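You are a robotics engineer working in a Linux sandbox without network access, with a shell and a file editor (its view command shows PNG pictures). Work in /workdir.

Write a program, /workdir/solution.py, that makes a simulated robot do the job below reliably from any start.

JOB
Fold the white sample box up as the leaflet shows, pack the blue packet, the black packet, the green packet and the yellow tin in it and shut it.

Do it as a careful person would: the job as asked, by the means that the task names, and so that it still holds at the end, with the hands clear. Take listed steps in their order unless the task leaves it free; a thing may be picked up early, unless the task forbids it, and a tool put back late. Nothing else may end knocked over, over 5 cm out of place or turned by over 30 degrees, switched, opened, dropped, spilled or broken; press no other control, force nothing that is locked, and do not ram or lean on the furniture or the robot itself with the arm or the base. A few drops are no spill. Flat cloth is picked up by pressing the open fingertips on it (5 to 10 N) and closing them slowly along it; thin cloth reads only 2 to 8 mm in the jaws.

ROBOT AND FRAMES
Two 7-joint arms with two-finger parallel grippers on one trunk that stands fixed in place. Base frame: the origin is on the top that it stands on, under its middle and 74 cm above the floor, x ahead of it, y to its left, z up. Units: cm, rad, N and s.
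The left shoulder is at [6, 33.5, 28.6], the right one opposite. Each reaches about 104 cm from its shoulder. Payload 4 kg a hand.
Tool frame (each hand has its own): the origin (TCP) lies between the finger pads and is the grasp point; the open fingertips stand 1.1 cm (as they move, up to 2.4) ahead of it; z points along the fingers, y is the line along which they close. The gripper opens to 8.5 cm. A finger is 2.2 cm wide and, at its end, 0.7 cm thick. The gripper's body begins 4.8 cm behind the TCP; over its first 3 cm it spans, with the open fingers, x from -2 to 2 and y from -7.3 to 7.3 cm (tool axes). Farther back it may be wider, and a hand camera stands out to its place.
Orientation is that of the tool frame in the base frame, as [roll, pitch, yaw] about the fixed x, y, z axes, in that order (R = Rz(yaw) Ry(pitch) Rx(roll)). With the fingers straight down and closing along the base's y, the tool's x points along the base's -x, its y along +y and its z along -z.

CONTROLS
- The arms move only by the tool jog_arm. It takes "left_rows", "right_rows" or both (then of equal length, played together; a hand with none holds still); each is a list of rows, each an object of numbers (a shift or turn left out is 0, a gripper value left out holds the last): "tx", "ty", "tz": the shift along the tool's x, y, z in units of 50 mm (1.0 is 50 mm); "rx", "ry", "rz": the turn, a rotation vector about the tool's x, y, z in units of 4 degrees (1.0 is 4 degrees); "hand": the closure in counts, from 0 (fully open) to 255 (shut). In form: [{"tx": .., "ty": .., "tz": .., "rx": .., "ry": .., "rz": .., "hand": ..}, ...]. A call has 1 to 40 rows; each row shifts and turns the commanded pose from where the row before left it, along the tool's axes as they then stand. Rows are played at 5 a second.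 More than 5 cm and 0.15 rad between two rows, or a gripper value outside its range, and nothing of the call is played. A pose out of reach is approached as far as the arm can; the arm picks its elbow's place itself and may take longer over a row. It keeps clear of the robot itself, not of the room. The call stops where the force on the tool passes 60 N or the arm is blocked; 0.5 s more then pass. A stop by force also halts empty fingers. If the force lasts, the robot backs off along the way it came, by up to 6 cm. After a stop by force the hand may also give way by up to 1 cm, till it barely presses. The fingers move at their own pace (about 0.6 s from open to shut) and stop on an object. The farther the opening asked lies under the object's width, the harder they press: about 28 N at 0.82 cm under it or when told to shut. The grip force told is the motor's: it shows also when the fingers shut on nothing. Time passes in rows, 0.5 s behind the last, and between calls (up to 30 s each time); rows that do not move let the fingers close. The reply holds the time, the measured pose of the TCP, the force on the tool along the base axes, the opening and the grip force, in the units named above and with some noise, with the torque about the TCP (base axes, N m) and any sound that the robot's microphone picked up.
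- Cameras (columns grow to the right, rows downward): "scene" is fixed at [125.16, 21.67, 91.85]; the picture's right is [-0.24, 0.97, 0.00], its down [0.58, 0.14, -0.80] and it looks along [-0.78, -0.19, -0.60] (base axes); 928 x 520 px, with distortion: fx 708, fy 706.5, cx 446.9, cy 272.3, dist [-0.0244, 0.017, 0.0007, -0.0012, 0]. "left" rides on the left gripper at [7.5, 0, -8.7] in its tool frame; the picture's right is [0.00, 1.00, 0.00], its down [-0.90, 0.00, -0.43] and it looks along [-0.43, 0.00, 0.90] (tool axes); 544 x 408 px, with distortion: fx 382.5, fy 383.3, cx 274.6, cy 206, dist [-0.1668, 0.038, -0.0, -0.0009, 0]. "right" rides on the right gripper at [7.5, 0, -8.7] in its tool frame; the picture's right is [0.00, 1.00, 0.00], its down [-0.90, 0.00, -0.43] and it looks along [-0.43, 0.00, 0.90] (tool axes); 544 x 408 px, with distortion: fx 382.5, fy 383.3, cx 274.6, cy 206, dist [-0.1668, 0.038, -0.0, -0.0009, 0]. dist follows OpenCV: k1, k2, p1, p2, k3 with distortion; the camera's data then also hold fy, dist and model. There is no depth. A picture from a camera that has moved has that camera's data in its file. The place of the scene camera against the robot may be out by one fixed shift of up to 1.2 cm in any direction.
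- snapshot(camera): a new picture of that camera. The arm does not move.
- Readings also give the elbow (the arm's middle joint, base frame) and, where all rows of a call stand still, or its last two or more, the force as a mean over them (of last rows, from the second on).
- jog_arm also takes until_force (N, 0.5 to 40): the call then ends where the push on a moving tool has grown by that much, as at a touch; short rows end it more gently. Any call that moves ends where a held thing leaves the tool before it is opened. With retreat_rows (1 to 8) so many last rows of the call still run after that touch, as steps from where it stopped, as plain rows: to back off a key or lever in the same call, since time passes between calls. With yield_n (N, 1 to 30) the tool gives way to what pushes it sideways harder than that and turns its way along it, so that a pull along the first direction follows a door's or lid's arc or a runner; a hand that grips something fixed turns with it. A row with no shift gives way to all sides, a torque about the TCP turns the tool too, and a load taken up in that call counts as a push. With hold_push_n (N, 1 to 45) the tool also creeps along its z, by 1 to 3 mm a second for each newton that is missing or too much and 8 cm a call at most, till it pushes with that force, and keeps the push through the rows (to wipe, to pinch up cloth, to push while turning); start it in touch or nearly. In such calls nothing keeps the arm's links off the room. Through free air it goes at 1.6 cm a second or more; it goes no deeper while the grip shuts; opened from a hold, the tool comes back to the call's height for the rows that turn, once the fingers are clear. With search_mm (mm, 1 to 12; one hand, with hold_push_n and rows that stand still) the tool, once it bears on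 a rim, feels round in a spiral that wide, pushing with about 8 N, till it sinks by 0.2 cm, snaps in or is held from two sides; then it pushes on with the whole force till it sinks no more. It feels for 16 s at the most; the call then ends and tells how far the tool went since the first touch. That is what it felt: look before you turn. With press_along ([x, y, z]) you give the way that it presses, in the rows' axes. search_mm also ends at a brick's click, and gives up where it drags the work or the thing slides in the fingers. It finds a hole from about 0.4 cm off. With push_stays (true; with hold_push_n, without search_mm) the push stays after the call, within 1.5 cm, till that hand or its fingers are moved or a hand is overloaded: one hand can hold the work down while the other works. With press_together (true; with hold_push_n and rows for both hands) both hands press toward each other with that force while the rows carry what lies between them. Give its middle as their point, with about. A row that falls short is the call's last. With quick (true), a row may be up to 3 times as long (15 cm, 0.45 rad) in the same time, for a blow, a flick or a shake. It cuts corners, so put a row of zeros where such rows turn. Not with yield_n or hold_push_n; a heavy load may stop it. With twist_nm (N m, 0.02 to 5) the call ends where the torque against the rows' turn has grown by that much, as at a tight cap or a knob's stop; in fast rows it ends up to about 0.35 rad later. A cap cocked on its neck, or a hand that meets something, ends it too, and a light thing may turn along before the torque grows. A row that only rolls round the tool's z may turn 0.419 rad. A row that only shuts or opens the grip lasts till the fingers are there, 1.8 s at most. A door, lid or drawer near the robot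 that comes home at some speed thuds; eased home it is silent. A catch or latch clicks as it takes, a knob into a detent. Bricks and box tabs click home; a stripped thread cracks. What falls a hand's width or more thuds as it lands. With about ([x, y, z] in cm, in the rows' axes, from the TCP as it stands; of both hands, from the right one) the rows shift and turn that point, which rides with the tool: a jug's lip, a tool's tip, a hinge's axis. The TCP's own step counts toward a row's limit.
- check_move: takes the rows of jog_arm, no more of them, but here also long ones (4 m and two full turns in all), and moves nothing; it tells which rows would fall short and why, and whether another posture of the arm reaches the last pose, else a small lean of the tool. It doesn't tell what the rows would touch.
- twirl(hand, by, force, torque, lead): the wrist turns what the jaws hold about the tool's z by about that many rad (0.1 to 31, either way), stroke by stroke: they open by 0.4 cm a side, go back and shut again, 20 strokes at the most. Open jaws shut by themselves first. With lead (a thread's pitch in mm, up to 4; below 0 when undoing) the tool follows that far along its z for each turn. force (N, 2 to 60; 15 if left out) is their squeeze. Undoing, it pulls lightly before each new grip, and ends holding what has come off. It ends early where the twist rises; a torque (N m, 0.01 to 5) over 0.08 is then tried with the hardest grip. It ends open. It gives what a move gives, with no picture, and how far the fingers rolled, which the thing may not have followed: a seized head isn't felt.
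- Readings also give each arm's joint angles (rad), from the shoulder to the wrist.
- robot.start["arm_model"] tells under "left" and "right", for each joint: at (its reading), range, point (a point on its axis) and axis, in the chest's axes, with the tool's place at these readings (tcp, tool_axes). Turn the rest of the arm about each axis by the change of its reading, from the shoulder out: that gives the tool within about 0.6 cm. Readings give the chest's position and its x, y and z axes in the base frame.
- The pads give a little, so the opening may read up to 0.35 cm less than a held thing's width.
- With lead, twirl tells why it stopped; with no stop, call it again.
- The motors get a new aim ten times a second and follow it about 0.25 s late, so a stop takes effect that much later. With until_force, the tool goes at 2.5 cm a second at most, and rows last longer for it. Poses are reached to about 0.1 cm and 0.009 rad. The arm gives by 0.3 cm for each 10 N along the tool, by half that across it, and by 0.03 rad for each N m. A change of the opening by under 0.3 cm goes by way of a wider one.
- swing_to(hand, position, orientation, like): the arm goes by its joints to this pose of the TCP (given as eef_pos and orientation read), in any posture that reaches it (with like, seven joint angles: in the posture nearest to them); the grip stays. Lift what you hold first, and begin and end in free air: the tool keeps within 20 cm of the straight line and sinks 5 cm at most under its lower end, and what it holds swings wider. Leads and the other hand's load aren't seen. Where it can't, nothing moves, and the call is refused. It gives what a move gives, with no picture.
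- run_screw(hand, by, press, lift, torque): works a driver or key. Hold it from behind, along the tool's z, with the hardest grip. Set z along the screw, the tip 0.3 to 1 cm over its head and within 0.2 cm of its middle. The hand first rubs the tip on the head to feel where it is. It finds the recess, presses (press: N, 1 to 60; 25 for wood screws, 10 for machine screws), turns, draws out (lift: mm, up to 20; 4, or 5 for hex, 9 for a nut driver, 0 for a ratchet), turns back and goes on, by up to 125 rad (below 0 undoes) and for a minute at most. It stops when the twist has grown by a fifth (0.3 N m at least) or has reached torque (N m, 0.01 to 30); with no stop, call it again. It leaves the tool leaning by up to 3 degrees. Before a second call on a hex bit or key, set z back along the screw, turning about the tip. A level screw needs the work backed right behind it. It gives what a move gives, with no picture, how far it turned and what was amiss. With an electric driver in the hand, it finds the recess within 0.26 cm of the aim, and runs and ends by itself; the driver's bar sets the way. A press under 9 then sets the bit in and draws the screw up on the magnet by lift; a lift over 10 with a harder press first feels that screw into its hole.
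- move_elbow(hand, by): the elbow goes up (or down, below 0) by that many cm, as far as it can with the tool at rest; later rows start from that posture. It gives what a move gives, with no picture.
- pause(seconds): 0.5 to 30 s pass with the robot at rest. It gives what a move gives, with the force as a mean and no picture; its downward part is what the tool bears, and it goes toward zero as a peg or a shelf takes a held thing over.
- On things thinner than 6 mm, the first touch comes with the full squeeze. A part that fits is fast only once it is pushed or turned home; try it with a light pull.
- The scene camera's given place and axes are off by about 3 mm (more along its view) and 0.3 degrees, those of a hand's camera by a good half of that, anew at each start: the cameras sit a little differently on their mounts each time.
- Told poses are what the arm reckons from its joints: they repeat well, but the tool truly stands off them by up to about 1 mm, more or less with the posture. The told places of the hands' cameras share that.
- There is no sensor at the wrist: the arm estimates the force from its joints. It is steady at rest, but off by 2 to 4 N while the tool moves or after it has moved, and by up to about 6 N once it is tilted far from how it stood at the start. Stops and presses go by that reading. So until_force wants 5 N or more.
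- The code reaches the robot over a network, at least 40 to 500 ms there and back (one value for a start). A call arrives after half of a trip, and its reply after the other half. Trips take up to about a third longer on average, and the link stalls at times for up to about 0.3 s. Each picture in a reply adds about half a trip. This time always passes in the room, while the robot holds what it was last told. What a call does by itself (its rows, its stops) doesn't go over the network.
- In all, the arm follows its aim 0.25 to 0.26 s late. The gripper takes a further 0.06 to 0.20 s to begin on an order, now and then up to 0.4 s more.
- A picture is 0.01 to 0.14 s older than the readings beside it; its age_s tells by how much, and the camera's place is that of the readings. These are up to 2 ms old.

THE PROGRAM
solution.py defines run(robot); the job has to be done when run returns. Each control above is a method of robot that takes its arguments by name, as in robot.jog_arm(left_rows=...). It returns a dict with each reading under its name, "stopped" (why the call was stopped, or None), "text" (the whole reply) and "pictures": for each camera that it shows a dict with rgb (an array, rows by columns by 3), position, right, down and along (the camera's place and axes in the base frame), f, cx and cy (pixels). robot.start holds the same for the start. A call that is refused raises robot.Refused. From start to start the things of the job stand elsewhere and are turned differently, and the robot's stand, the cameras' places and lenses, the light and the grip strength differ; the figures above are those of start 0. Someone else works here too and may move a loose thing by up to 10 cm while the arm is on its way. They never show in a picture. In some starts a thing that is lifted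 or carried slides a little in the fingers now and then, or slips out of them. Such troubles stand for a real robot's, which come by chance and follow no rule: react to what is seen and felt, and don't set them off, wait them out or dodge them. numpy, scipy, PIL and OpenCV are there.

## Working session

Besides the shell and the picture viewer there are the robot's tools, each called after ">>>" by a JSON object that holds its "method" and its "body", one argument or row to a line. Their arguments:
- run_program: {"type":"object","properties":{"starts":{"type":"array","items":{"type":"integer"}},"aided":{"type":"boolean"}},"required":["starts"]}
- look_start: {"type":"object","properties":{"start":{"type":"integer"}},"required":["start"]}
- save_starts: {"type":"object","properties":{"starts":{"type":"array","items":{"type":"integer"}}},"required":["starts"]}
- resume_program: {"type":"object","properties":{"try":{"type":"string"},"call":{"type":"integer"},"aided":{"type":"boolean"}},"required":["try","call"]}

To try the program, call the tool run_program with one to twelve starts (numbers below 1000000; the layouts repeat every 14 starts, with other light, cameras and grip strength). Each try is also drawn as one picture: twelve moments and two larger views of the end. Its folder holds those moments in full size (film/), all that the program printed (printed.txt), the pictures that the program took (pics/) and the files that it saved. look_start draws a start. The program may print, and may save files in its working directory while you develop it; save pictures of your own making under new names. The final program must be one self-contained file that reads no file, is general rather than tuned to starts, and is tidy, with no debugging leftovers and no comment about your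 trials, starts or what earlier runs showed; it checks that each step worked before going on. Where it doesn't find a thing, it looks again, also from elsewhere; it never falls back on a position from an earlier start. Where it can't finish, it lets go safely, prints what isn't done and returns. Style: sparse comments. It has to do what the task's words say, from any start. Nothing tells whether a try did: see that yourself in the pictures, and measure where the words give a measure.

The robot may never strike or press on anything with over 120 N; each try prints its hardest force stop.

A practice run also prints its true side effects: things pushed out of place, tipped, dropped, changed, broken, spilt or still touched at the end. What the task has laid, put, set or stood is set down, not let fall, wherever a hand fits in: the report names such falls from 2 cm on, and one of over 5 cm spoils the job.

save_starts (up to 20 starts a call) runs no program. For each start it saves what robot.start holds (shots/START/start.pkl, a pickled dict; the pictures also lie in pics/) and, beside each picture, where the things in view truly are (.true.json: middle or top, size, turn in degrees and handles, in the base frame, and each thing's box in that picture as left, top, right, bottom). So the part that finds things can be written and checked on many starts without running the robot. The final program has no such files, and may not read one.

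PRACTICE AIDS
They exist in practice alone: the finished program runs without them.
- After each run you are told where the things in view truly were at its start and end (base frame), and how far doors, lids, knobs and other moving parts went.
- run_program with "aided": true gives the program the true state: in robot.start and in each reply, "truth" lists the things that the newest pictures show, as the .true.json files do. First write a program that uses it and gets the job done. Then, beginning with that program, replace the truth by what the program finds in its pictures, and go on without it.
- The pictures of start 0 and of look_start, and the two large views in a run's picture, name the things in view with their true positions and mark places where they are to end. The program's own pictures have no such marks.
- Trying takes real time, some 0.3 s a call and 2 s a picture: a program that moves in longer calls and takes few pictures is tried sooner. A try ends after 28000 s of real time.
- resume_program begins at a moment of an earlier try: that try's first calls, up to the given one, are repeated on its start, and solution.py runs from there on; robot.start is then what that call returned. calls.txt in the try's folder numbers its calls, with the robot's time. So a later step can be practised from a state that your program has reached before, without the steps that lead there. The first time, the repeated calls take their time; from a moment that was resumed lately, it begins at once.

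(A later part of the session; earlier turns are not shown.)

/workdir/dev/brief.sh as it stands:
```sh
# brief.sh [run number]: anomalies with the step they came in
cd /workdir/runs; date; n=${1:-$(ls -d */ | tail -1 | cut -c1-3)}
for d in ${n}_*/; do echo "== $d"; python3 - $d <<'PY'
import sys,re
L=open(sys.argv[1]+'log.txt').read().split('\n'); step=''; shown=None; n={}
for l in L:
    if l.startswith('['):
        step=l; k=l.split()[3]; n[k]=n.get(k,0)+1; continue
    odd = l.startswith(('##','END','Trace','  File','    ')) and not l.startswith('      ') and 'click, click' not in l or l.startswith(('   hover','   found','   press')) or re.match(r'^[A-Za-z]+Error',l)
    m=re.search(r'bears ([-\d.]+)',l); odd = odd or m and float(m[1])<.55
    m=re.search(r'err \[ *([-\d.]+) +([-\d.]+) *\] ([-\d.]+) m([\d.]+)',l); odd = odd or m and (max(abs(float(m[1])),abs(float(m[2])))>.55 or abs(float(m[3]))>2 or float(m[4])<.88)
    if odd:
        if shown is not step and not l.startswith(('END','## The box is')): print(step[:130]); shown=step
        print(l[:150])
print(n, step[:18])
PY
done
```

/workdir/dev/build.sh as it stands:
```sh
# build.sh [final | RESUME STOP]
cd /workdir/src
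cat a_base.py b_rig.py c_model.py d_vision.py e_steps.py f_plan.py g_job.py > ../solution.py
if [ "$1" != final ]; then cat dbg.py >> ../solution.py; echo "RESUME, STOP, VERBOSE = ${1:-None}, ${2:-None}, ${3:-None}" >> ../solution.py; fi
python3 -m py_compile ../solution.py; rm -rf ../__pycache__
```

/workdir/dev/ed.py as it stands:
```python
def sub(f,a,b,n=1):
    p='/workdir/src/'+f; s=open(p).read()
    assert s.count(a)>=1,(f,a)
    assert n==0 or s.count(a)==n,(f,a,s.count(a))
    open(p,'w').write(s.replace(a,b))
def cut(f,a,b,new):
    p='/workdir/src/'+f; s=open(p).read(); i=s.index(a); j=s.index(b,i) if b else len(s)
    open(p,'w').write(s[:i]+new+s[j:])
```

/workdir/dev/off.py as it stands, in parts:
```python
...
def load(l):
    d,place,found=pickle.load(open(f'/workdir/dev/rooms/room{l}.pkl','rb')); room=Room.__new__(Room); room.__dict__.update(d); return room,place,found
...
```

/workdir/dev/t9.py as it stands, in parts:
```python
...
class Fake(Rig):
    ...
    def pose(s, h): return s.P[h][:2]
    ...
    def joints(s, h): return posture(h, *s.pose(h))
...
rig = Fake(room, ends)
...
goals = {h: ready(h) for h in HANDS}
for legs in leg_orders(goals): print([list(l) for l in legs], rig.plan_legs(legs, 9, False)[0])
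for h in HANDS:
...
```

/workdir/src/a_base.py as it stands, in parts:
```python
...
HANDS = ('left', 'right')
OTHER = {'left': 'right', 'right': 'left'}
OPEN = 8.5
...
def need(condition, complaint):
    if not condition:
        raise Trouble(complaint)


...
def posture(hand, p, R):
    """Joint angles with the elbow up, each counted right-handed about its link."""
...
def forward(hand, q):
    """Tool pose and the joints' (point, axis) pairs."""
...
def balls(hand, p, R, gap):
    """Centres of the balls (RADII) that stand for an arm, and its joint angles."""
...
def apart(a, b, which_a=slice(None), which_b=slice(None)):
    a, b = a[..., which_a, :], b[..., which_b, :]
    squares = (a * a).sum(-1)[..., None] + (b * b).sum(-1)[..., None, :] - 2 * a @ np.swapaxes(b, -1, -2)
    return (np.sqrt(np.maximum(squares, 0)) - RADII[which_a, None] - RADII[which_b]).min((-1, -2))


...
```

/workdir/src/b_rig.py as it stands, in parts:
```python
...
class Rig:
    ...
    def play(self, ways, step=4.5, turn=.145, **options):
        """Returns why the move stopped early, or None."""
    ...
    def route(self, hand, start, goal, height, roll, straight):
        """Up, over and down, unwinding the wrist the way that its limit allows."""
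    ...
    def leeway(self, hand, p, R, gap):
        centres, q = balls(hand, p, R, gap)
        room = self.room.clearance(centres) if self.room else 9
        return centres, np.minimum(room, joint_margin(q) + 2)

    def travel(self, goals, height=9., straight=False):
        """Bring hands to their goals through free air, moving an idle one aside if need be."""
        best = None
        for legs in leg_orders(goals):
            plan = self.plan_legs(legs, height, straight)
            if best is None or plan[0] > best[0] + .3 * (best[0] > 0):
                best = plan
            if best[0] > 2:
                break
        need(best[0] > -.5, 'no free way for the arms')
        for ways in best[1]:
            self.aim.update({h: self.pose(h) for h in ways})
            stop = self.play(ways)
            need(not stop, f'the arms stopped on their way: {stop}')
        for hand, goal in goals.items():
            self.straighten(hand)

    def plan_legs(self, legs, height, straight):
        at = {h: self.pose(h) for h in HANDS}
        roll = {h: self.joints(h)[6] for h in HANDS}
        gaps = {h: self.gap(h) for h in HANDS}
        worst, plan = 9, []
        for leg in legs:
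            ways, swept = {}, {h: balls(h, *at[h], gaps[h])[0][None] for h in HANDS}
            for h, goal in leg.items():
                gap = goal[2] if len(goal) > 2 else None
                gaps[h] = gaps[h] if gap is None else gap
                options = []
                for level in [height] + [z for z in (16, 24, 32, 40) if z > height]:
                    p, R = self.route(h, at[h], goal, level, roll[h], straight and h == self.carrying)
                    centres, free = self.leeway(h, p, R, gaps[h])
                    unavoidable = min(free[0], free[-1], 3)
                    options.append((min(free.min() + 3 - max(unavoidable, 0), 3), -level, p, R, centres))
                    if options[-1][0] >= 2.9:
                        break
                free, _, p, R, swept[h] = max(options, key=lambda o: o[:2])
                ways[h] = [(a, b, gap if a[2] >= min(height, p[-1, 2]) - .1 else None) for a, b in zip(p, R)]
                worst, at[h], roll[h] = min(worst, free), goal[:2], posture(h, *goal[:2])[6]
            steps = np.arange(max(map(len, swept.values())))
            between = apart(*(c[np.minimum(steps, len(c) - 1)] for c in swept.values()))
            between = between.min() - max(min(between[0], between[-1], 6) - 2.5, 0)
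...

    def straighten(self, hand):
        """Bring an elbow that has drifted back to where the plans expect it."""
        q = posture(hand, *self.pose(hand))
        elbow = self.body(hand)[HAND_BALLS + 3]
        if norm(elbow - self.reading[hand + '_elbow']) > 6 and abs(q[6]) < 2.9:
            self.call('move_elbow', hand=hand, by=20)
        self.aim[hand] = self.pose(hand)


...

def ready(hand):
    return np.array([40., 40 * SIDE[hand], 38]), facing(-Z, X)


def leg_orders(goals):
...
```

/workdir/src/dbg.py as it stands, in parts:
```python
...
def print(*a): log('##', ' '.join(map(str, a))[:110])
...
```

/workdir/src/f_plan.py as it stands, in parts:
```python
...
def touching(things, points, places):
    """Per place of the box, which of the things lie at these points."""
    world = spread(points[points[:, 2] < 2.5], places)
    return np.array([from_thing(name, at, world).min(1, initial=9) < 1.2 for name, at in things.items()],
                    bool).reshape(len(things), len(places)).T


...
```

```bash
cd /workdir/src; python3 - <<'E'
exec(open('../dev/ed.py').read())
cut('b_rig.py',"    def travel(self","    def straighten",'''    def travel(self, goals, height=9., straight=False):
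        """Bring hands to their goals through free air, moving an idle one aside if need be."""
        best = None
        for detours, legs in itertools.product((0, 150), leg_orders(goals)):
            plan = self.plan_legs(legs, height, straight, detours)
            if best is None or plan[0] > best[0] + .3 * (best[0] > 0):
                best = plan
            if best[0] > (1.2 if detours else 2):
                break
        need(best[0] > -.5, 'no free way for the arms')
        for ways in best[1]:
            self.aim.update({h: self.pose(h) for h in ways})
            stop = self.play(ways)
            need(not stop, f'the arms stopped on their way: {stop}')
        for hand in goals:
            self.straighten(hand)

    def routes(self, hand, start, goal, height, roll, straight, detours):
        """Direct ways, ever higher, then ways by postures ever farther off them."""
        levels = [height] + [z for z in (16, 24, 32, 40) if z > height]
        for level in levels:
            yield self.route(hand, start, goal, level, roll, straight)
        random = np.random.default_rng(0)
        qa, qb = posture(hand, *start), posture(hand, *goal[:2])
        qa[6] = roll
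        for scatter in np.linspace(.3, .9, detours):
            level = random.choice(levels)
            p, R, _ = forward(hand, qa + random.random() * (qb - qa) + scatter * random.normal(size=7) * [1, .5, 0, 1, 1, 1, .3])
            via = np.r_[p[:2], np.clip(p[2], max(level, 16), 50)], R
            if R[2, 2] < -.4 and self.leeway(hand, via[0][None], R[None], OPEN)[1][0] > 2:
                there = self.route(hand, start, via, level, roll, False)
                onward = self.route(hand, via, goal, level, posture(hand, *via)[6], False)
                yield map(np.concatenate, zip(there, onward))

    def plan_legs(self, legs, height, straight, detours):
        at = {h: self.pose(h) for h in HANDS}
        roll = {h: self.joints(h)[6] for h in HANDS}
        gaps = {h: self.gap(h) for h in HANDS}
        worst, plan = 9, []
        for leg in legs:
            ways, swept = {}, {h: balls(h, *at[h], gaps[h])[0][None] for h in HANDS}
            for h, goal in leg.items():
                gap = goal[2] if len(goal) > 2 else None
                gaps[h] = gaps[h] if gap is None else gap
                options = []
                for p, R in self.routes(h, at[h], goal, height, roll[h], straight and h == self.carrying, detours):
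                    centres, free = self.leeway(h, p, R, gaps[h])
                    free = min(free.min() + 3 - np.clip(min(free[0], free[-1]), 0, 3), 3)
                    if len(leg) == 1:
                        free = min(free, passing(centres, swept[OTHER[h]]))
                    options.append((free, p, R, centres))
                    if free >= 2.4:
                        break
                free, p, R, swept[h] = max(options, key=lambda option: option[0])
                ways[h] = [(a, b, gap if a[2] >= min(height, p[-1, 2]) - .1 else None) for a, b in zip(p, R)]
                worst, at[h], roll[h] = min(worst, free), goal[:2], posture(h, *goal[:2])[6]
            worst = min(worst, passing(*swept.values()))
            plan.append(ways)
        return worst, plan

''')
sub('b_rig.py',"def ready(hand):",'''def passing(a, b):
    """How well two moving arms clear each other. A lack counts little, as the robot keeps them from touching."""
    steps = np.arange(max(len(a), len(b)))
    between = apart(*(centres[np.minimum(steps, len(centres) - 1)] for centres in (a, b)))
    between = between.min() - max(min(between[0], between[-1], 6) - 2.5, 0)
    return max(between, between / 50)


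def ready(hand):''')
E
cd ../dev; cat >> t9.py <<'E'
print('--- detours')
def run(goals):
    t=time.time(); plans=[]
    rig.play=lambda ways,**k:(plans.append({h:len(w) for h,w in ways.items()}), rig.P.update({h:(*w[-1][:2],OPEN) for h,w in ways.items()}))[0]
    rig.straighten=lambda h:0
    pl=rig.plan_legs; sc=[]
    rig.plan_legs=lambda *a:(lambda r:(sc.append(round(r[0],1)),r)[1])(pl(*a))
    try: rig.travel(goals)
    except Trouble as e: print(e)
    del rig.plan_legs
    print(sc,plans,'%.1fs'%(time.time()-t))
run(goals); run(ends)
E
sed -i 's/rig.plan_legs(legs, 9, False)/rig.plan_legs(legs, 9, False, 0)/' t9.py; python3 t9.py | sed -n '/detours/,$p'
```

```text
--- detours
[np.float64(-1.8), np.float64(-1.8), np.float64(-1.8), np.float64(-1.8), np.float64(-1.8), np.float64(-1.8), np.float64(-1.8), np.float64(2.0)] [{'left': 24, 'right': 34}] 0.4s
[np.float64(-1.8), np.float64(-1.8), np.float64(-1.8), np.float64(-1.8), np.float64(-1.8), np.float64(-1.8), np.float64(-1.8), np.float64(2.6)] [{'left': 24, 'right': 27}] 0.3s
```

```bash
cd /workdir/src; python3 - <<'E'
exec(open('../dev/ed.py').read())
sub('b_rig.py',"""            plan = self.plan_legs(legs, height, straight, detours)
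""","""            if best and best[0] > (.5 if detours else 2):
                break
            plan = self.plan_legs(legs, height, straight, detours)
""")
sub('b_rig.py',"""            if best[0] > (1.2 if detours else 2):
                break
""","")
E
cd ../runs; grep -h -A3 "FOLD back" 043_*/log.txt 042_start2/log.txt | cut -c1-170
```

```text
[395 1202s 1053r] FOLD back left 0 0
   look at [ 32.7  -8.2 -15.7] err [-0.04 -0.01] -0.7 m0.99 n1 back=25 | bw=25 fw=90 iw=96 llwng=95 l=3 lf=62 rlwng=95 wt=82
[410 1246s 1090r] SLIDE left [-9.  0.  5.] 0.0 to [38.7  1.8 -5.7] 6
[419 1272s 1104r] FOLD lid left 0 1
--
[374 1069s 863r] FOLD back left 0 0
   look at [ 22.3  -0.9 -27.9] err [-0.12 -0.33] 0.1 m0.95 n1 back=17 | bw=24 fw=90 iw=94 llwng=97 lf=65 rlwng=96 wt=83
## Setback: the fold stands at only 17 degrees
   look at [ 22.4  -1.3 -27.5] err [ 0.18 -0.64] 0.5 m0.94 n2 back=18 | bw=24 fw=90 iw=94 llwng=97 lf=65 rlwng=96 wt=83
[395 1126s 907r] FOLD back left 0 1
   look at [ 21.9  -1.4 -27.1] err [-0.12 -0.32] -0.1 m0.94 n1 back=25 | bw=29 fw=90 iw=96 llwng=97 lf=65 rlwng=96 wt=81
[412 1172s 946r] SLIDE left [9. 0. 5.] 0.0 to [23.9 32.6  2.9] 18
[422 1207s 970r] FOLD lid left 0 1
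--
[320 872s 682r] FOLD back right 0 0
   look at [ 55.5   2.9 176.5] err [ 0.38 -0.41] 0.5 m0.98 n1 back=17 | bw=22 fw=90 iw=94 llwng=95 lf=64 rlwng=95 wt=83
## Setback: the fold stands at only 17 degrees
   look at [ 55.7   2.6 176.2] err [ 0.15 -0.09] 0.2 m0.98 n2 back=18 | bw=22 fw=90 iw=94 llwng=95 lf=64 rlwng=95 wt=83
[340 926s 720r] FOLD back right 0 1
   look at [ 55.5   3.  176.2] err [ 0.33 -0.44] 0.2 m0.98 n1 back=27 | bw=29 fw=90 iw=96 llwng=95 lf=64 rlwng=95 wt=82
[357 976s 751r] FOLD lid right 0 0
   hover False at [ 55.7   2.7 176.2] err [ 0.08 -0.13] 0.2
--
[327 851s 687r] FOLD back right 0 0
   look at [ 56.6  -1.9 172. ] err [0.03 0.15] -0.0 m0.98 n1 back=26 | bw=25 fw=90 iw=94 llwng=96 lf=63 rlwng=94 wt=84
[342 890s 717r] FOLD lid right 0 0
   hover False at [ 56.4  -1.9 172. ] err [0.22 0.22] -0.0
--
[379 1190s 1029r] FOLD back left 0 0
   look at [ 34.7  13.  -61.7] err [-0.06 -0.16] 0.3 m0.99 n1 back=0 | bw=4 fw=89 iw=92 llwng=95 l=-2 lf=66 rlwng=96 wt=86
## Setback: the fold stands at only 0 degrees
   look at [ 34.7  12.9 -62. ] err [ 0.02 -0.16] -0.0 m0.99 n2 back=0 | bw=4 fw=89 iw=92 llwng=95 l=-2 lf=66 rlwng=96 wt=86
[399 1243s 1064r] FOLD back left 0 1
   look at [ 34.6  12.7 -62. ] err [ 0.12 -0.27] 0.0 m0.97 n1 back=27 | bw=26 fw=89 iw=93 llwng=95 lf=66 rlwng=96 wt=86
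[415 1288s 1093r] FOLD lid left 0 0
   look at [ 34.3  12.7 -61.7] err [-0.04 -0.16] 0.3 m0.99 n2 lid=89 | bw=88 fw=90 iw=95 llwng=95 l=92 lf=88 rlwng=96 wt=84
--
[315 859s 710r] FOLD back right 0 0
   look at [  51.8   -2.  -176.9] err [ 0.19 -0.53] 0.1 m0.95 n1 back=19 | bw=22 fw=89 iw=92 llwng=97 lf=64 rlwng=94 wt=86
[330 900s 743r] FOLD lid right 0 0
   hover False at [  52.1   -2.4 -176.2] err [-0.1  -0.16] 0.8
```

```bash
cd /workdir; sh dev/build.sh; sed -n '/def travel/,/def routes/p' src/b_rig.py | head -12
```

```text
    def travel(self, goals, height=9., straight=False):
        """Bring hands to their goals through free air, moving an idle one aside if need be."""
        best = None
        for detours, legs in itertools.product((0, 150), leg_orders(goals)):
            if best and best[0] > (.5 if detours else 2):
                break
            plan = self.plan_legs(legs, height, straight, detours)
            if best is None or plan[0] > best[0] + .3 * (best[0] > 0):
                best = plan
        need(best[0] > -.5, 'no free way for the arms')
        for ways in best[1]:
            self.aim.update({h: self.pose(h) for h in ways})
```

>>> {"method": "run_program", "body": {
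  "starts": [5,4,9,10,11,12],
  "aided": true
}}

```text
start 5: the program ran to its end; ended at 1522 s after 527 calls; force stops 0; side effects: none; picture: runs/044_start5/film.png
truly, at the start (base frame, cm): white sample box middle [13.4, -16.3, 0.2], turned 33.0 degrees; white sample box inside top [13.4, -16.1, 0.3], turned 33.0 degrees; black packet middle [31.7, -34.6, 0.9], turned -74.0 degrees; green packet middle [39.3, -39.4, 1.0], turned -49.0 degrees; leaflet middle [26.5, 8.0, 13.3], turned -49.0 degrees; white sample box right front ear middle [28.4, -18.8, 0.2], turned to -0.0 degrees (shut 90.0, open 0.0); white sample box inner wall middle [22.1, -29.6, 0.2], turned to -0.0 degrees (shut 90.0, open 0.0); white sample box right side middle [22.9, -10.2, 0.2], turned to -0.0 degrees (shut 90.0, open 0.0); white sample box wall top middle [20.6, -27.3, 0.2], turned to -0.0 degrees (shut 90.0, open 0.0); white sample box front wall middle [19.0, -24.8, 0.2], turned to -0.0 degrees (shut 90.0, open 0.0); white sample box right back ear middle [17.3, -1.6, 0.2], turned to 0.0 degrees (shut 90.0, open 0.0)
truly, at the end (base frame, cm): white sample box middle [36.8, -43.7, 0.2], turned -23.0 degrees; white sample box lid middle [37.0, -43.2, 5.2], turned to 91.2 degrees (shut 90.0, open 0.0); white sample box wall top middle [33.9, -50.4, 5.3], turned to 78.9 degrees (shut 90.0, open 0.0); white sample box back wall middle [39.9, -36.6, 2.7], turned to 89.4 degrees (shut 90.0, open 0.0); white sample box right lid wing middle [44.3, -46.6, 3.2], turned to 95.7 degrees (shut 90.0, open 0.0); white sample box left lid wing middle [29.6, -40.3, 3.2], turned to 95.2 degrees (shut 90.0, open 0.0); white sample box right side middle [44.8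, -47.1, 2.7], turned to 89.3 degrees (shut 90.0, open 0.0); white sample box lid flap middle [34.2, -49.7, 3.0], turned to 88.9 degrees (shut 90.0, open 0.0); white sample box left side middle [28.9, -40.2, 2.7], turned to 89.3 degrees (shut 90.0, open 0.0); white sample box inner wall middle [34.1, -50.1, 2.9], turned to 100.2 degrees (shut 90.0, open 0.0); white sample box front wall middle [33.8, -50.7, 2.7], turned to 89.6 degrees (shut 90.0, open 0.0); white sample box right front ear middle [39.2, -52.7, 2.7], turned to 89.6 degrees (shut 90.0, open 0.0); leaflet middle [27.9, 9.6, 13.3], turned -51.0 degrees
truly, parts that move: white sample box right front ear turns from 90 (shut) to 0 (open) degrees: -0 at the start, -28.9 to 155.9 on the way, 89.6 at the end; white sample box inner wall turns from 90 (shut) to 0 (open) degrees: -0 at the start, -0 to 113.4 on the way, 100.2 at the end; white sample box right side turns from 90 (shut) to 0 (open) degrees: -0 at the start, -0 to 147.1 on the way, 89.3 at the end; white sample box wall top turns from 90 (shut) to 0 (open) degrees: -0 at the start, -0.9 to 83.4 on the way, 78.9 at the end; white sample box front wall turns from 90 (shut) to 0 (open) degrees: -0 at the start, -0.4 to 90.6 on the way, 89.6 at the end; white sample box right back ear turns from 90 (shut) to 0 (open) degrees: 0 at the start, -28.9 to 153.9 on the way, 89.6 at the end; white sample box right lid wing turns from 90 (shut) to 0 (open) degrees: 0 at the start, 0 to 169.9 on the way, 95.7 at the end; white sample box back wall turns from 90 (shut) to 0 (open) degrees: -0 at the start, -0.4 to 90.5 on the way, 89.4 at the end

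start 4: the program ran to its end; ended at 1561 s after 547 calls; force stops 1, the hardest at 60 N; side effects: none; picture: runs/044_start4/film.png
truly, at the start (base frame, cm): white sample box middle [23.4, -28.4, 0.2], turned 43.0 degrees; blue packet middle [43.9, -49.1, 1.0], turned -65.0 degrees; white sample box inside top [23.3, -28.2, 0.3], turned 43.0 degrees; black packet middle [36.5, -51.3, 0.9], turned -43.0 degrees; green packet middle [45.0, -19.1, 1.0], turned 74.0 degrees; yellow tin middle [25.6, -57.4, 0.9], turned 0.0 degrees; leaflet middle [27.0, 8.3, 13.3], turned -55.0 degrees; white sample box right front ear middle [38.6, -28.1, 0.2], turned to -0.0 degrees (shut 90.0, open 0.0); white sample box inner wall middle [34.4, -40.0, 0.2], turned to -0.0 degrees (shut 90.0, open 0.0); white sample box wall top middle [32.4, -37.9, 0.2], turned to -0.0 degrees (shut 90.0, open 0.0); white sample box front wall middle [30.4, -35.8, 0.2], turned to -0.0 degrees (shut 90.0, open 0.0); white sample box right side middle [31.6, -20.7, 0.2], turned to -0.0 degrees (shut 90.0, open 0.0); white sample box right back ear middle [24.5, -13.3, 0.2], turned to 0.0 degrees (shut 90.0, open 0.0); white sample box right lid wing middle [16.9, -6.7, 0.2], turned to 0.0 degrees (shut 90.0, open 0.0); white sample box left side middle [15.3, -36.1, 0.2], turned to 0.0 degrees (shut 90.0, open 0.0); white sample box back wall middle [16.4, -20.9, 0.2], turned to -0.0 degrees (shut 90.0, open 0.0)
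truly, at the end (base frame, cm): white sample box middle [31.0, -27.7, 0.2], turned -136.0 degrees; blue packet middle [31.7, -23.2, 1.3], turned -45.0 degrees; black packet middle [30.2, -31.9, 1.2], turned -46.0 degrees; green packet middle [26.4, -27.1, 1.3], turned -46.0 degrees; yellow tin middle [35.7, -28.7, 1.2], turned -48.0 degrees; white sample box lid middle [31.4, -28.1, 5.2], turned to 91.2 degrees (shut 90.0, open 0.0); white sample box back wall middle [36.3, -33.2, 2.7], turned to 89.2 degrees (shut 90.0, open 0.0); white sample box right back ear middle [31.9, -37.0, 2.7], turned to 89.5 degrees (shut 90.0, open 0.0); white sample box left back ear middle [40.3, -28.9, 2.7], turned to 89.5 degrees (shut 90.0, open 0.0); white sample box right lid wing middle [25.3, -33.5, 3.3], turned to 92.7 degrees (shut 90.0, open 0.0); white sample box right side middle [24.7, -33.7, 2.7], turned to 89.3 degrees (shut 90.0, open 0.0); white sample box left lid wing middle [37.0, -22.3, 3.3], turned to 94.6 degrees (shut 90.0, open 0.0); white sample box wall top middle [25.9, -22.4, 5.3], turned to 87.8 degrees (shut 90.0, open 0.0); white sample box left side middle [37.3, -21.6, 2.7], turned to 89.3 degrees (shut 90.0, open 0.0); white sample box lid flap middle [26.4, -22.9, 3.1], turned to 88.8 degrees (shut 90.0, open 0.0); white sample box inner wall middle [26.2, -22.6, 2.8], turned to 91.4 degrees (shut 90.0, open 0.0)
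truly, parts that move: white sample box right front ear turns from 90 (shut) to 0 (open) degrees: -0 at the start, -26.9 to 156.4 on the way, 89.6 at the end; white sample box inner wall turns from 90 (shut) to 0 (open) degrees: -0 at the start, -0 to 101.5 on the way, 91.4 at the end; white sample box wall top turns from 90 (shut) to 0 (open) degrees: -0 at the start, -0.9 to 97.4 on the way, 87.8 at the end; white sample box front wall turns from 90 (shut) to 0 (open) degrees: -0 at the start, -0.6 to 90.6 on the way, 89.4 at the end; white sample box right side turns from 90 (shut) to 0 (open) degrees: -0 at the start, -0 to 146 on the way, 89.3 at the end; white sample box right back ear turns from 90 (shut) to 0 (open) degrees: 0 at the start, -26.9 to 156.1 on the way, 89.5 at the end; white sample box right lid wing turns from 90 (shut) to 0 (open) degrees: 0 at the start, 0 to 164.8 on the way, 92.7 at the end; white sample box left side turns from 90 (shut) to 0 (open) degrees: 0 at the start, 0 to 148.1 on the way, 89.3 at the end

start 9: the program ran to its end; ended at 1053 s after 384 calls; force stops 0; side effects: none; picture: runs/044_start9/film.png
truly, at the start (base frame, cm): white sample box middle [50.6, 11.6, 0.2], turned 160.0 degrees; blue packet middle [59.3, 45.4, 1.0], turned -92.0 degrees; white sample box inside top [50.6, 11.4, 0.3], turned 160.0 degrees; black packet middle [52.9, 36.4, 0.9], turned 36.0 degrees; green packet middle [32.2, 41.6, 1.0], turned -13.0 degrees; yellow tin middle [50.1, 53.6, 0.9], turned -165.0 degrees; leaflet middle [19.9, -4.7, 13.3], turned 92.0 degrees; white sample box right back ear middle [36.6, 5.8, 0.2], turned to 0.0 degrees (shut 90.0, open 0.0); white sample box right lid wing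 middle [34.3, -4.1, 0.2], turned to 0.0 degrees (shut 90.0, open 0.0); white sample box back wall middle [47.2, 2.0, 0.2], turned to -0.0 degrees (shut 90.0, open 0.0); white sample box lid middle [43.9, -7.2, 0.2], turned to -0.0 degrees (shut 90.0, open 0.0); white sample box right side middle [40.1, 15.4, 0.2], turned to -0.0 degrees (shut 90.0, open 0.0); white sample box lid flap middle [40.8, -15.9, 0.2], turned to 0.0 degrees (shut 90.0, open 0.0); white sample box left back ear middle [57.7, -1.8, 0.2], turned to 0.0 degrees (shut 90.0, open 0.0); white sample box left lid wing middle [53.4, -10.9, 0.2], turned to 0.0 degrees (shut 90.0, open 0.0); white sample box right front ear middle [43.5, 25.0, 0.2], turned to -0.0 degrees (shut 90.0, open 0.0)
truly, at the end (base frame, cm): white sample box middle [48.4, 25.3, 0.2], turned 162.0 degrees; blue packet middle [60.1, 56.1, 1.0], turned -179.0 degrees; white sample box inside top [48.3, 25.1, 0.3], turned 162.0 degrees; black packet middle [38.0, 52.0, 0.9], turned 0.0 degrees; green packet middle [32.2, 41.6, 1.0], turned -13.0 degrees; yellow tin middle [50.1, 53.6, 0.9], turned -165.0 degrees; white sample box wall top middle [50.6, 32.3, 5.3], turned to 84.5 degrees (shut 90.0, open 0.0); black nozzle holder middle [37.0, -43.0, 2.6], turned -90.0 degrees; white sample box right side middle [40.2, 27.9, 2.7], turned to 91.5 degrees (shut 90.0, open 0.0); white sample box front wall middle [50.7, 32.6, 2.7], turned to 89.5 degrees (shut 90.0, open 0.0); white sample box inner wall middle [50.5, 31.9, 2.8], turned to 94.6 degrees (shut 90.0, open 0.0); red suction cup middle [43.0, -34.0, 0.9], turned -90.0 degrees; green seal ring middle [49.0, -43.0, 1.5], turned -90.0 degrees; seal rest middle [49.0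, -43.0, 0.8], turned 90.0 degrees; white sample box right back ear middle [40.2, 19.1, 2.6], turned to 68.9 degrees (shut 90.0, open 0.0); white sample box left side middle [56.6, 22.6, 2.7], turned to 90.4 degrees (shut 90.0, open 0.0)
truly, parts that move: white sample box right back ear turns from 90 (shut) to 0 (open) degrees: 0 at the start, -26.8 to 155.2 on the way, 68.9 at the end; white sample box right lid wing turns from 90 (shut) to 0 (open) degrees: 0 at the start, 0 to 0.3 on the way, 0.3 at the end; white sample box back wall turns from 90 (shut) to 0 (open) degrees: -0 at the start, -0.4 to 0.4 on the way, 0 at the end; white sample box lid turns from 90 (shut) to 0 (open) degrees: -0 at the start, -0 to 0.1 on the way, 0 at the end; white sample box right side turns from 90 (shut) to 0 (open) degrees: -0 at the start, -0 to 145.9 on the way, 91.5 at the end; white sample box lid flap turns from 90 (shut) to 0 (open) degrees: 0 at the start, 0 to 0 on the way, 0 at the end; white sample box left back ear turns from 90 (shut) to 0 (open) degrees: 0 at the start, -27.9 to 151.5 on the way, 77.3 at the end; white sample box left lid wing turns from 90 (shut) to 0 (open) degrees: 0 at the start, 0 to 0.3 on the way, 0.3 at the end

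start 10: the program ran to its end; ended at 72 s after 27 calls; force stops 0; side effects: none; picture: runs/044_start10/film.png
truly, at the start (base frame, cm): white sample box middle [12.2, -15.3, 0.2], turned 145.0 degrees; blue packet middle [39.7, 2.4, 1.0], turned 106.0 degrees; white sample box inside top [12.1, -15.4, 0.3], turned 145.0 degrees; black packet middle [4.0, 10.5, 0.9], turned -104.0 degrees; green packet middle [32.0, 9.2, 1.0], turned 93.0 degrees; yellow tin middle [26.0, 16.2, 0.9], turned 25.0 degrees; white sample box left front ear middle [27.2, -13.4, 0.2], turned to -0.0 degrees (shut 90.0, open 0.0); white sample box left side middle [21.3, -21.8, 0.2], turned to 0.0 degrees (shut 90.0, open 0.0); white sample box inner wall middle [21.4, -2.2, 0.2], turned to -0.0 degrees (shut 90.0, open 0.0); white sample box wall top middle [19.7, -4.6, 0.2], turned to -0.0 degrees (shut 90.0, open 0.0); white sample box left back ear middle [15.4, -30.1, 0.2], turned to 0.0 degrees (shut 90.0, open 0.0); white sample box front wall middle [18.1, -6.9, 0.2], turned to -0.0 degrees (shut 90.0, open 0.0)
truly, at the end (base frame, cm): white sample box middle [12.2, -15.3, 0.2], turned 145.0 degrees; blue packet middle [39.7, 2.4, 1.0], turned 106.0 degrees; white sample box inside top [12.1, -15.4, 0.3], turned 145.0 degrees; black packet middle [4.0, 10.5, 0.9], turned -104.0 degrees; green packet middle [32.0, 9.2, 1.0], turned 93.0 degrees; yellow tin middle [26.0, 16.2, 0.9], turned 25.0 degrees
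truly, parts that move: white sample box left front ear turns from 90 (shut) to 0 (open) degrees: -0 at the start, -0 to -0 on the way, -0 at the end; white sample box left side turns from 90 (shut) to 0 (open) degrees: 0 at the start, 0 to 0 on the way, 0 at the end; white sample box inner wall turns from 90 (shut) to 0 (open) degrees: -0 at the start, -0 to -0 on the way, -0 at the end; white sample box wall top turns from 90 (shut) to 0 (open) degrees: -0 at the start, -0 to -0 on the way, -0 at the end; white sample box left back ear turns from 90 (shut) to 0 (open) degrees: 0 at the start, 0 to 0 on the way, 0 at the end; white sample box front wall turns from 90 (shut) to 0 (open) degrees: -0 at the start, -0 to -0 on the way, -0 at the end; white sample box back wall turns from 90 (shut) to 0 (open) degrees: -0 at the start, -0 to -0 on the way, -0 at the end; white sample box right side turns from 90 (shut) to 0 (open) degrees: -0 at the start, -0 to -0 on the way, -0 at the end

start 11: the program ran to its end; ended at 1120 s after 371 calls; force stops 0; side effects: none; picture: runs/044_start11/film.png
truly, at the start (base frame, cm): white sample box middle [19.9, -7.7, 0.2], turned -161.0 degrees; blue packet middle [28.6, 16.1, 1.0], turned 104.0 degrees; white sample box inside top [19.9, -7.9, 0.3], turned -161.0 degrees; black packet middle [27.9, 28.1, 0.9], turned -35.0 degrees; green packet middle [1.5, 24.2, 1.0], turned -175.0 degrees; yellow tin middle [17.9, 22.7, 0.9], turned 78.0 degrees; white sample box left side middle [30.5, -4.1, 0.2], turned to 0.0 degrees (shut 90.0, open 0.0); white sample box left front ear middle [27.2, 5.6, 0.2], turned to -0.0 degrees (shut 90.0, open 0.0); white sample box left back ear middle [33.8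, -13.8, 0.2], turned to 0.0 degrees (shut 90.0, open 0.0); white sample box front wall middle [16.6, 2.0, 0.2], turned to -0.0 degrees (shut 90.0, open 0.0); white sample box wall top middle [15.7, 4.7, 0.2], turned to -0.0 degrees (shut 90.0, open 0.0); white sample box back wall middle [23.2, -17.4, 0.2], turned to -0.0 degrees (shut 90.0, open 0.0); white sample box inner wall middle [14.8, 7.4, 0.2], turned to -0.0 degrees (shut 90.0, open 0.0); white sample box left lid wing middle [36.0, -23.6, 0.2], turned to 0.0 degrees (shut 90.0, open 0.0); white sample box lid middle [26.3, -26.6, 0.2], turned to -0.0 degrees (shut 90.0, open 0.0); white sample box right side middle [9.3, -11.3, 0.2], turned to -0.0 degrees (shut 90.0, open 0.0)
truly, at the end (base frame, cm): white sample box middle [28.0, -31.0, 0.2], turned 27.0 degrees; blue packet middle [28.6, 16.1, 1.0], turned 104.0 degrees; white sample box inside top [27.9, -30.9, 0.3], turned 27.0 degrees; black packet middle [27.9, 28.1, 0.9], turned -35.0 degrees; green packet middle [1.5, 24.2, 1.0], turned -175.0 degrees; yellow tin middle [17.9, 22.7, 0.9], turned 78.0 degrees; white sample box wall top middle [31.4, -37.5, 5.3], turned to 84.2 degrees (shut 90.0, open 0.0); white sample box front wall middle [31.5, -37.8, 2.7], turned to 89.5 degrees (shut 90.0, open 0.0); white sample box inner wall middle [31.2, -37.2, 2.8], turned to 95.0 degrees (shut 90.0, open 0.0); white sample box right side middle [35.7, -27.0, 2.7], turned to 89.1 degrees (shut 90.0, open 0.0); white sample box left side middle [20.3, -35.0, 2.7], turned to 89.1 degrees (shut 90.0, open 0.0); white sample box right back ear middle [29.7, -21.6, 2.7], turned to 84.4 degrees (shut 90.0, open 0.0); white sample box left back ear middle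 [19.3, -26.9, 2.7], turned to 84.1 degrees (shut 90.0, open 0.0)
truly, parts that move: white sample box left side turns from 90 (shut) to 0 (open) degrees: 0 at the start, 0 to 146.8 on the way, 89.1 at the end; white sample box left front ear turns from 90 (shut) to 0 (open) degrees: -0 at the start, -27.9 to 151.5 on the way, 89.6 at the end; white sample box left back ear turns from 90 (shut) to 0 (open) degrees: 0 at the start, -27.9 to 151.9 on the way, 84.1 at the end; white sample box front wall turns from 90 (shut) to 0 (open) degrees: -0 at the start, -0.5 to 90.7 on the way, 89.5 at the end; white sample box wall top turns from 90 (shut) to 0 (open) degrees: -0 at the start, -1 to 85.6 on the way, 84.2 at the end; white sample box back wall turns from 90 (shut) to 0 (open) degrees: -0 at the start, -0.6 to 2 on the way, 0 at the end; white sample box inner wall turns from 90 (shut) to 0 (open) degrees: -0 at the start, -0 to 121 on the way, 95 at the end; white sample box left lid wing turns from 90 (shut) to 0 (open) degrees: 0 at the start, 0 to 0.1 on the way, 0.1 at the end

start 12: the program ran to its end; ended at 1107 s after 386 calls; force stops 0; side effects: kit nozzles on the floor; kit nozzles was dropped, not set down; picture: runs/044_start12/film.png
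truly, at the start (base frame, cm): white sample box middle [10.7, -12.7, 0.2], turned 142.0 degrees; blue packet middle [33.4, -12.9, 1.0], turned -136.0 degrees; white sample box inside top [10.6, -12.8, 0.3], turned 142.0 degrees; black packet middle [12.2, 11.3, 0.9], turned -162.0 degrees; green packet middle [26.6, 7.0, 1.0], turned -69.0 degrees; yellow tin middle [35.1, -2.1, 0.9], turned 135.0 degrees; white sample box inner wall middle [20.5, -0.1, 0.2], turned to -0.0 degrees (shut 90.0, open 0.0); white sample box wall top middle [18.8, -2.3, 0.2], turned to -0.0 degrees (shut 90.0, open 0.0); white sample box left front ear middle [25.9, -11.4, 0.2], turned to -0.0 degrees (shut 90.0, open 0.0); white sample box front wall middle [17.0, -4.6, 0.2], turned to -0.0 degrees (shut 90.0, open 0.0)
truly, at the end (base frame, cm): white sample box middle [31.8, -13.0, 0.2], turned -10.0 degrees; blue packet middle [40.6, -35.8, -73.0], turned 175.0 degrees; white sample box inside top [31.9, -12.8, 0.3], turned -10.0 degrees; black packet middle [2.1, -46.0, 0.9], turned 60.0 degrees; green packet middle [0.0, 12.0, 1.0], turned -150.0 degrees; yellow tin middle [26.4, -23.9, 0.9], turned 136.0 degrees; white sample box wall top middle [30.6, -20.2, 5.3], turned to 79.2 degrees (shut 90.0, open 0.0); white sample box front wall middle [30.6, -20.6, 2.7], turned to 89.5 degrees (shut 90.0, open 0.0); white sample box inner wall middle [30.7, -19.9, 2.9], turned to 99.8 degrees (shut 90.0, open 0.0); white sample box right side middle [40.4, -14.4, 2.7], turned to 88.8 degrees (shut 90.0, open 0.0); white sample box lid flap middle [36.5, 14.6, 2.0], turned to 63.0 degrees (shut 90.0, open 0.0)
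truly, parts that move: white sample box inner wall turns from 90 (shut) to 0 (open) degrees: -0 at the start, -0.1 to 123.3 on the way, 99.8 at the end; white sample box wall top turns from 90 (shut) to 0 (open) degrees: -0 at the start, -0 to 79.4 on the way, 79.2 at the end; white sample box left front ear turns from 90 (shut) to 0 (open) degrees: -0 at the start, -27.9 to 157.4 on the way, 89.6 at the end; white sample box front wall turns from 90 (shut) to 0 (open) degrees: -0 at the start, -0.1 to 90.6 on the way, 89.5 at the end; white sample box left side turns from 90 (shut) to 0 (open) degrees: 0 at the start, 0 to 146.3 on the way, 88.7 at the end; white sample box left back ear turns from 90 (shut) to 0 (open) degrees: 0 at the start, -27.9 to 156.1 on the way, 87.1 at the end; white sample box back wall turns from 90 (shut) to 0 (open) degrees: -0 at the start, -0.4 to 0.2 on the way, -0.1 at the end; white sample box lid turns from 90 (shut) to 0 (open) degrees: -0 at the start, -0.1 to 0.1 on the way, 0.1 at the end
```

```bash
cd /workdir; sh dev/brief.sh 044
```

```text
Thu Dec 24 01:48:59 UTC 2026
== 044_start10/

     >> 25 jog_arm left hand out of reach, approached as far as the arm can: row 32 (row 32: the arm would meet the other arm; short by 1.0 cm and 0.0
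## Stopped, as the arms stopped on their way: out of reach. Not done: ('side', -1), ('side', 1), ('ear', -1, -1),
END 84r 
{} 
== 044_start11/
[187 560s 439r] FOLD front right 0 0
     >> 212 jog_arm left hand out of reach, approached as far as the arm can: row 3 (row 3: the arm would meet the other arm; short by 1.4 cm and 0.0 
## Setback: the left hand stopped: out of reach
     >> 215 jog_arm left hand out of reach, approached as far as the arm can: row 2 (row 2: the arm would meet the other arm; short by 2.2 cm and 0.0 
[226 671s 518r] FOLD front right 0 4
## Setback: the tabs did not click home
[264 782s 601r] FOLD front right 0 0
## Setback: the tabs did not click home
[304 902s 683r] FOLD front right 0 4
## Setback: the tabs did not click home
[339 1014s 764r] FOLD front right 0 0
## Setback: the tabs did not click home
## Stopped, as the tabs did not click home. Not done: front, ('wing', -1), ('wing', 1), flap, blue packet, black 
     >> 366 jog_arm left hand out of reach, approached as far as the arm can: row 5 (row 5: the arm would meet the other arm; short by 1.2 cm and 0.0 
END 843r fw=90 iw=95 lbe=84 lfe=90 ls=89 rbe=84 rfe=90 rs=89 wt=84
{'survey': 1, 'FOLD': 12, 'SLIDE': 3} [339 1014s 764r] F
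== 044_start12/
[28 79s 103r] PARK green packet right db1.0 [ 26.   7. 108.] -> [ 0. 12. 30.] err [-0.2  0.1]
     >> 36 jog_arm stopped in row 15 (right hand): the force on the tool changed by as much as was asked
[68 190s 178r] PARK blue packet right db0.5 [ 33. -13.  45.] -> [ -6. -54. 240.] err [-0.05  0.  ]
     >> 75 jog_arm right hand out of reach, approached as far as the arm can: row 24 (row 24: the arm would meet the robot's body; short by 2.2 cm and
## Setback: the arms stopped on their way: out of reach
     >> 78 jog_arm heard: thud
   found blue packet [-28. -64. 226.] err [-69.  -28.1]
[346 986s 739r] FOLD flap left 0 0
## Setback: no hand can bring the blue packet to the box
## Setback: no hand can bring the blue packet to the box
## Setback: no hand can bring the blue packet to the box
## Setback: no hand can bring the blue packet to the box
## Setback: no hand can bring the blue packet to the box
## Stopped, as no hand can bring the blue packet to the box. Not done: blue packet, black packet, green packet, y
END 818r fw=90 iw=100 lbe=87 lfe=90 llwng=96 ls=89 lf=63 rbe=82 rfe=90 rlwng=97 rs=89 wt=79
{'survey': 1, 'PARK': 5, 'SLIDE': 4, 'FOLD': 11} [346 986s 739r] FO
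== 044_start4/
[44 117s 126r] FOLD s+ left 0 21
   found yellow tin [ 26. -57.   0.] err [0.05 0.2 ]
[76 211s 194r] PARK green packet right db0.0 [ 45. -19.  75.] -> [44. 10. 30.] err [ 0.   -0.05]
     >> 83 jog_arm stopped in row 15 (right hand): the force on the tool changed by as much as was asked
[153 432s 354r] PARK black packet right db0.5 [ 36. -51. 316.] -> [ 14. -14.  60.] err [-0.05  0.  ]
     >> 162 jog_arm stopped in row 15 (right hand): the force on the tool changed by as much as was asked
[164 465s 379r] PARK blue packet right db0.0 [ 44. -49. 114.] -> [14. -2.  0.] err [-0.25 -0.05]
     >> 171 jog_arm stopped in row 15 (right hand): the force on the tool changed by as much as was asked
[183 532s 423r] FOLD e++ right 0 0
   found yellow tin [ 26. -57.   0.] err [-0.05  0.35]
[248 730s 553r] FOLD front right 1 2
     >> 262 jog_arm stopped in row 7 (left hand): the force on the tool passed its limit at 60 N (the readings are from after the stop)
## Setback: the right hand stopped: stopped in row 7 (left hand): the force on the tool passed its limit at 60 N 
[330 967s 716r] SLIDE right [-9.  0.  5.] 0.0 to [ 42.6 -24.1 124.4] 4
   hover False at [ 40.9 -30.   94.4] err [ 0.16 -0.04] 0.4
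[343 1006s 746r] PARK black packet right db0.0 [ 36. -52.   0.] -> [18. 34.  0.] err [0.1 0. ]
## Setback: the black packet is not between the fingers
   found black packet [ 32. -58.   0.] err [-0.2  0.1]
[442 1270s 922r] PACK yellow tin right db0.5 [ 26. -57.   0.] -> [ 24. -19. 333.] err [-0.05  0.35]
     >> 449 jog_arm stopped in row 15 (right hand): the force on the tool changed by as much as was asked
[453 1298s 939r] FOLD back right 0 0
## Setback: the fold stands at only 3 degrees
[503 1435s 1039r] FOLD lid right 0 1
   hover False at [  30.9  -27.7 -135.9] err [-0.02 -0.12] 1.1
## The box is folded, packed and shut.
END 1126r bw=89 fw=89 iw=91 lbe=90 lfe=90 llwng=95 ls=89 l=91 lf=89 rbe=90 rfe=90 rlwng=93 rs=89 wt=88
{'survey': 1, 'SLIDE': 10, 'FOLD': 17, 'PARK': 5, 'PACK': 4} [512 1462s 1053r] 
== 044_start5/
[364 1090s 797r] PARK black packet left db0.0 [ 44. -16.   0.] -> [ 20. -14.   0.] err [ 0.3 -0.1]
## Setback: the black packet is not between the fingers
[376 1119s 812r] PARK black packet left db0.0 [ 44. -16.   0.] -> [ 20. -14.   0.] err [-0.5 -5.9]
   found black packet [ 45. -10.   3.] err [0.3 0. ]
[413 1218s 872r] PACK black packet right db0.0 [ 45. -10.   3.] -> [ 36. -47.  78.] err [0.3 0. ]
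     >> 421 jog_arm stopped in row 14 (right hand): the force on the tool changed by as much as was asked
[457 1338s 949r] FOLD back left 0 1
## Setback: the fold stands at only 0 degrees
## The box is folded, packed and shut.
END 1078r bw=89 fw=90 iw=100 lbe=90 lfe=90 llwng=95 ls=89 l=91 lf=89 rbe=90 rfe=90 rlwng=96 rs=89 wt=79
{'survey': 1, 'SLIDE': 9, 'FOLD': 17, 'PARK': 8, 'PACK': 4} [494 1434s 1014r] 
== 044_start9/
[32 86s 109r] FOLD s- left 0 11
   found black packet [ 53.  37. 214.] err [-0.2  0.2]
[53 146s 153r] FOLD s+ right 0 11
   found black packet [53. 37. 37.] err [-0.25  0.2 ]
[78 214s 204r] FOLD e-- left 1 0
   found black packet [53. 37. 36.] err [-0.3   0.15]
[96 259s 239r] FOLD e-+ right 0 0
   found black packet [53. 37. 36.] err [-0.25  0.2 ]
[130 342s 299r] FOLD e++ right 0 0
   found black packet [53. 37. 37.] err [-0.3   0.15]
[210 558s 468r] FOLD front left 1 0
   press right F [-4. -5. 35.] miss [-0.18 -0.23 -0.1 ]
     >> 236 jog_arm right hand out of reach, approached as far as the arm can: row 4 (row 4: the arm would meet the other arm; short by 1.2 cm and 0.0
## Setback: the right hand stopped: out of reach
[245 654s 544r] FOLD front left 1 2
## Setback: the tabs did not click home
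[283 764s 624r] FOLD front left 1 4
## Setback: the tabs did not click home
[318 865s 699r] FOLD front left 1 1
## Setback: the tabs did not click home
[353 963s 775r] FOLD front left 1 3
## Setback: the tabs did not click home
## Stopped, as the tabs did not click home. Not done: front, ('wing', -1), ('wing', 1), flap, blue packet, black 
END 847r fw=90 iw=94 lbe=84 lfe=90 ls=90 rbe=86 rfe=90 rs=89 wt=86
{'survey': 1, 'FOLD': 13, 'PARK': 3, 'SLIDE': 2} [353 963s 775r] FO
```

```bash
cd /workdir/dev; cat > t10.py <<'E'
import pickle,glob,sys,numpy as np
run,name=sys.argv[1:3]; last=None
for f in sorted(glob.glob('/workdir/runs/%s/look*.pkl'%run)):
    T=pickle.load(open(f,'rb'))[4]
    if name in T:
        c=(tuple(np.round(T[name]['centre'],1)),round(T[name]['yaw']))
        if c!=last: print(f[-7:-4],c)
        last=c
E
python3 t10.py 044_start5 leaflet; grep "^\[" ../runs/044_start5/log.txt | cut -c1-110; sed -n '/^\[248/,/^\[330/p' ../runs/044_start4/log.txt | cut -c1-160; sed -n 248,264p ../runs/044_start4/calls.txt
```

```text
028 ((np.float64(26.5), np.float64(8.0), np.float64(13.3)), -49)
203 ((np.float64(27.7), np.float64(8.8), np.float64(13.3)), -52)
400 ((np.float64(27.9), np.float64(9.6), np.float64(13.3)), -50)
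413 ((np.float64(27.9), np.float64(9.6), np.float64(13.3)), -51)
[36 91s 98r] survey at [ 13.7 -16.2  33.5] err [ 0.16 -0.08] 0.5 blu [ 29 -51  33] bla [ 32 -34 106] gre [ 39 
[36 91s 100r] SLIDE left [1. 3. 3.] 0.5 to [  7.7 -20.2  33.5] 4
[47 119s 116r] FOLD s+ left 0 23
[66 177s 162r] PARK black packet right db0.5 [ 32. -34. 106.] -> [ 34. -60.  30.] err [0.3 0.1]
[77 212s 189r] SLIDE left [9. 0. 5.] 0.0 to [ 20.6 -19.5  42.9] 7
[87 243s 214r] PARK green packet right db0.0 [ 39. -39. 129.] -> [40. 16. 30.] err [0.1  0.15]
[98 280s 239r] SLIDE right [ 9. -1.  5.] 0.5 to [ 43.1 -31.7  73.3] 12
[108 316s 259r] FOLD s- right 0 5
[127 371s 296r] FOLD e-- right 1 0
[147 431s 333r] FOLD e+- right 1 10
[165 476s 368r] PARK yellow tin right db0.5 [ 24. -43.  30.] -> [14. -4. 30.] err [ 0.3  -0.05]
[175 507s 391r] SLIDE right [-9.  0.  5.] 0.0 to [ 44.5 -29.6 103.5] 4
[184 536s 415r] PARK blue packet right db0.5 [ 29. -51.  33.] -> [ 12.   8. 330.] err [ 0.3 -0.1]
[194 570s 442r] SLIDE right [-9.  0.  5.] 0.0 to [ 46.4 -29.6 134.2] 4
[203 601s 470r] PARK black packet right db0.5 [ 34. -60.  30.] -> [ 16. -16.  60.] err [0. 0.]
[213 637s 498r] SLIDE right [-9.  0.  5.] 0.0 to [  44.7  -41.4 -175.4] 7
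[222 670s 516r] FOLD e-+ right 1 5
[237 714s 543r] FOLD e++ right 0 5
[253 757s 570r] FOLD inner left 0 0
[267 796s 601r] SLIDE right [-9.  0.  5.] 0.0 to [ 40.7 -35.6  85.5] 11
[276 829s 619r] FOLD front right 1 2
[306 919s 684r] FOLD w+ left 0 5
[306 919s 684r] PARK black packet left db0.0 [ 16. -16.  60.] -> [ 44. -16.   0.] err [ 0.1 -0.1]
[315 946s 699r] FOLD w+ left 0 5
[333 992s 737r] SLIDE right [9. 0. 5.] 0.0 to [ 32.5 -49.5 -12.3] 11
[343 1031s 760r] FOLD w- left 0 9
[364 1090s 797r] FOLD flap left 0 5
[364 1090s 797r] PARK black packet left db0.0 [ 44. -16.   0.] -> [ 20. -14.   0.] err [ 0.3 -0.1]
[376 1119s 812r] FOLD flap left 0 0
[376 1119s 812r] PARK black packet left db0.0 [ 44. -16.   0.] -> [ 20. -14.   0.] err [-0.5 -5.9]
[382 1140s 822r] FOLD flap left 0 0
[400 1186s 854r] PACK blue packet right db0.5 [ 12.   8. 330.] -> [ 29. -51. 258.] err [-0.1  0.1]
[413 1218s 872r] PACK black packet right db0.0 [ 45. -10.   3.] -> [ 36. -47.  78.] err [0.3 0. ]
[425 1248s 889r] PACK green packet right db0.0 [40. 16. 30.] -> [ 35. -54.  77.] err [-0.1  0. ]
[436 1283s 910r] PACK yellow tin right db0.5 [14. -4. 30.] -> [ 31. -45. 257.] err [0. 0.]
[448 1313s 932r] SLIDE right [9. 0. 5.] 0.0 to [ 36.7 -43.5 -21.9] 4
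[457 1338s 949r] FOLD back left 0 1
[477 1390s 984r] FOLD back left 0 1
[494 1434s 1014r] FOLD lid left 0 1
[248 730s 553r] FOLD front right 1 2
     >> 262 jog_arm stopped in row 7 (left hand): the force on the tool passed its limit at 60 N (the readings are from after the stop)
## Setback: the right hand stopped: stopped in row 7 (left hand): the force on the tool passed its limit at 60 N 
   look at [ 41.1 -30.2  93.7] err [ 0.15 -0.14] -0.3 m0.97 n2 front=46 | fw=46 iw=10 wt=6
[273 805s 601r] FOLD front right 1 2
     >> 293 jog_arm heard: click, click
   look at [ 40.8 -30.1  94.2] err [0.08 0.02] 0.2 m0.98 n1 front=90 | fw=89 iw=91 wt=88
[303 894s 666r] FOLD w+ left 0 5
[303 894s 666r] PARK black packet right db0.5 [ 14. -14.  60.] -> [ 36. -52.   0.] err [ 0.  -0.1]
[313 920s 681r] FOLD w+ left 0 5
   settle 0.00 bears 0.85
   look at [ 40.6 -30.1  94.4] err [0.1  0.27] 0.4 m0.97 n1 w+=91 | fw=89 iw=91 rlwng=93 wt=88
[330 967s 716r] SLIDE right [-9.  0.  5.] 0.0 to [ 42.6 -24.1 124.4] 4
248 730.6 s snapshot
249 740.8 s jog_arm
250 743.8 s jog_arm
251 747.3 s jog_arm
252 747.5 s snapshot
253 748.8 s jog_arm
254 752.3 s jog_arm
255 753.2 s jog_arm
256 756.2 s jog_arm
257 758.7 s jog_arm
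258 760.0 s jog_arm
259 764.2 s jog_arm
260 768.7 s jog_arm
261 771.5 s pause
262 773.6 s jog_arm
263 775.2 s jog_arm
264 776.9 s jog_arm
```

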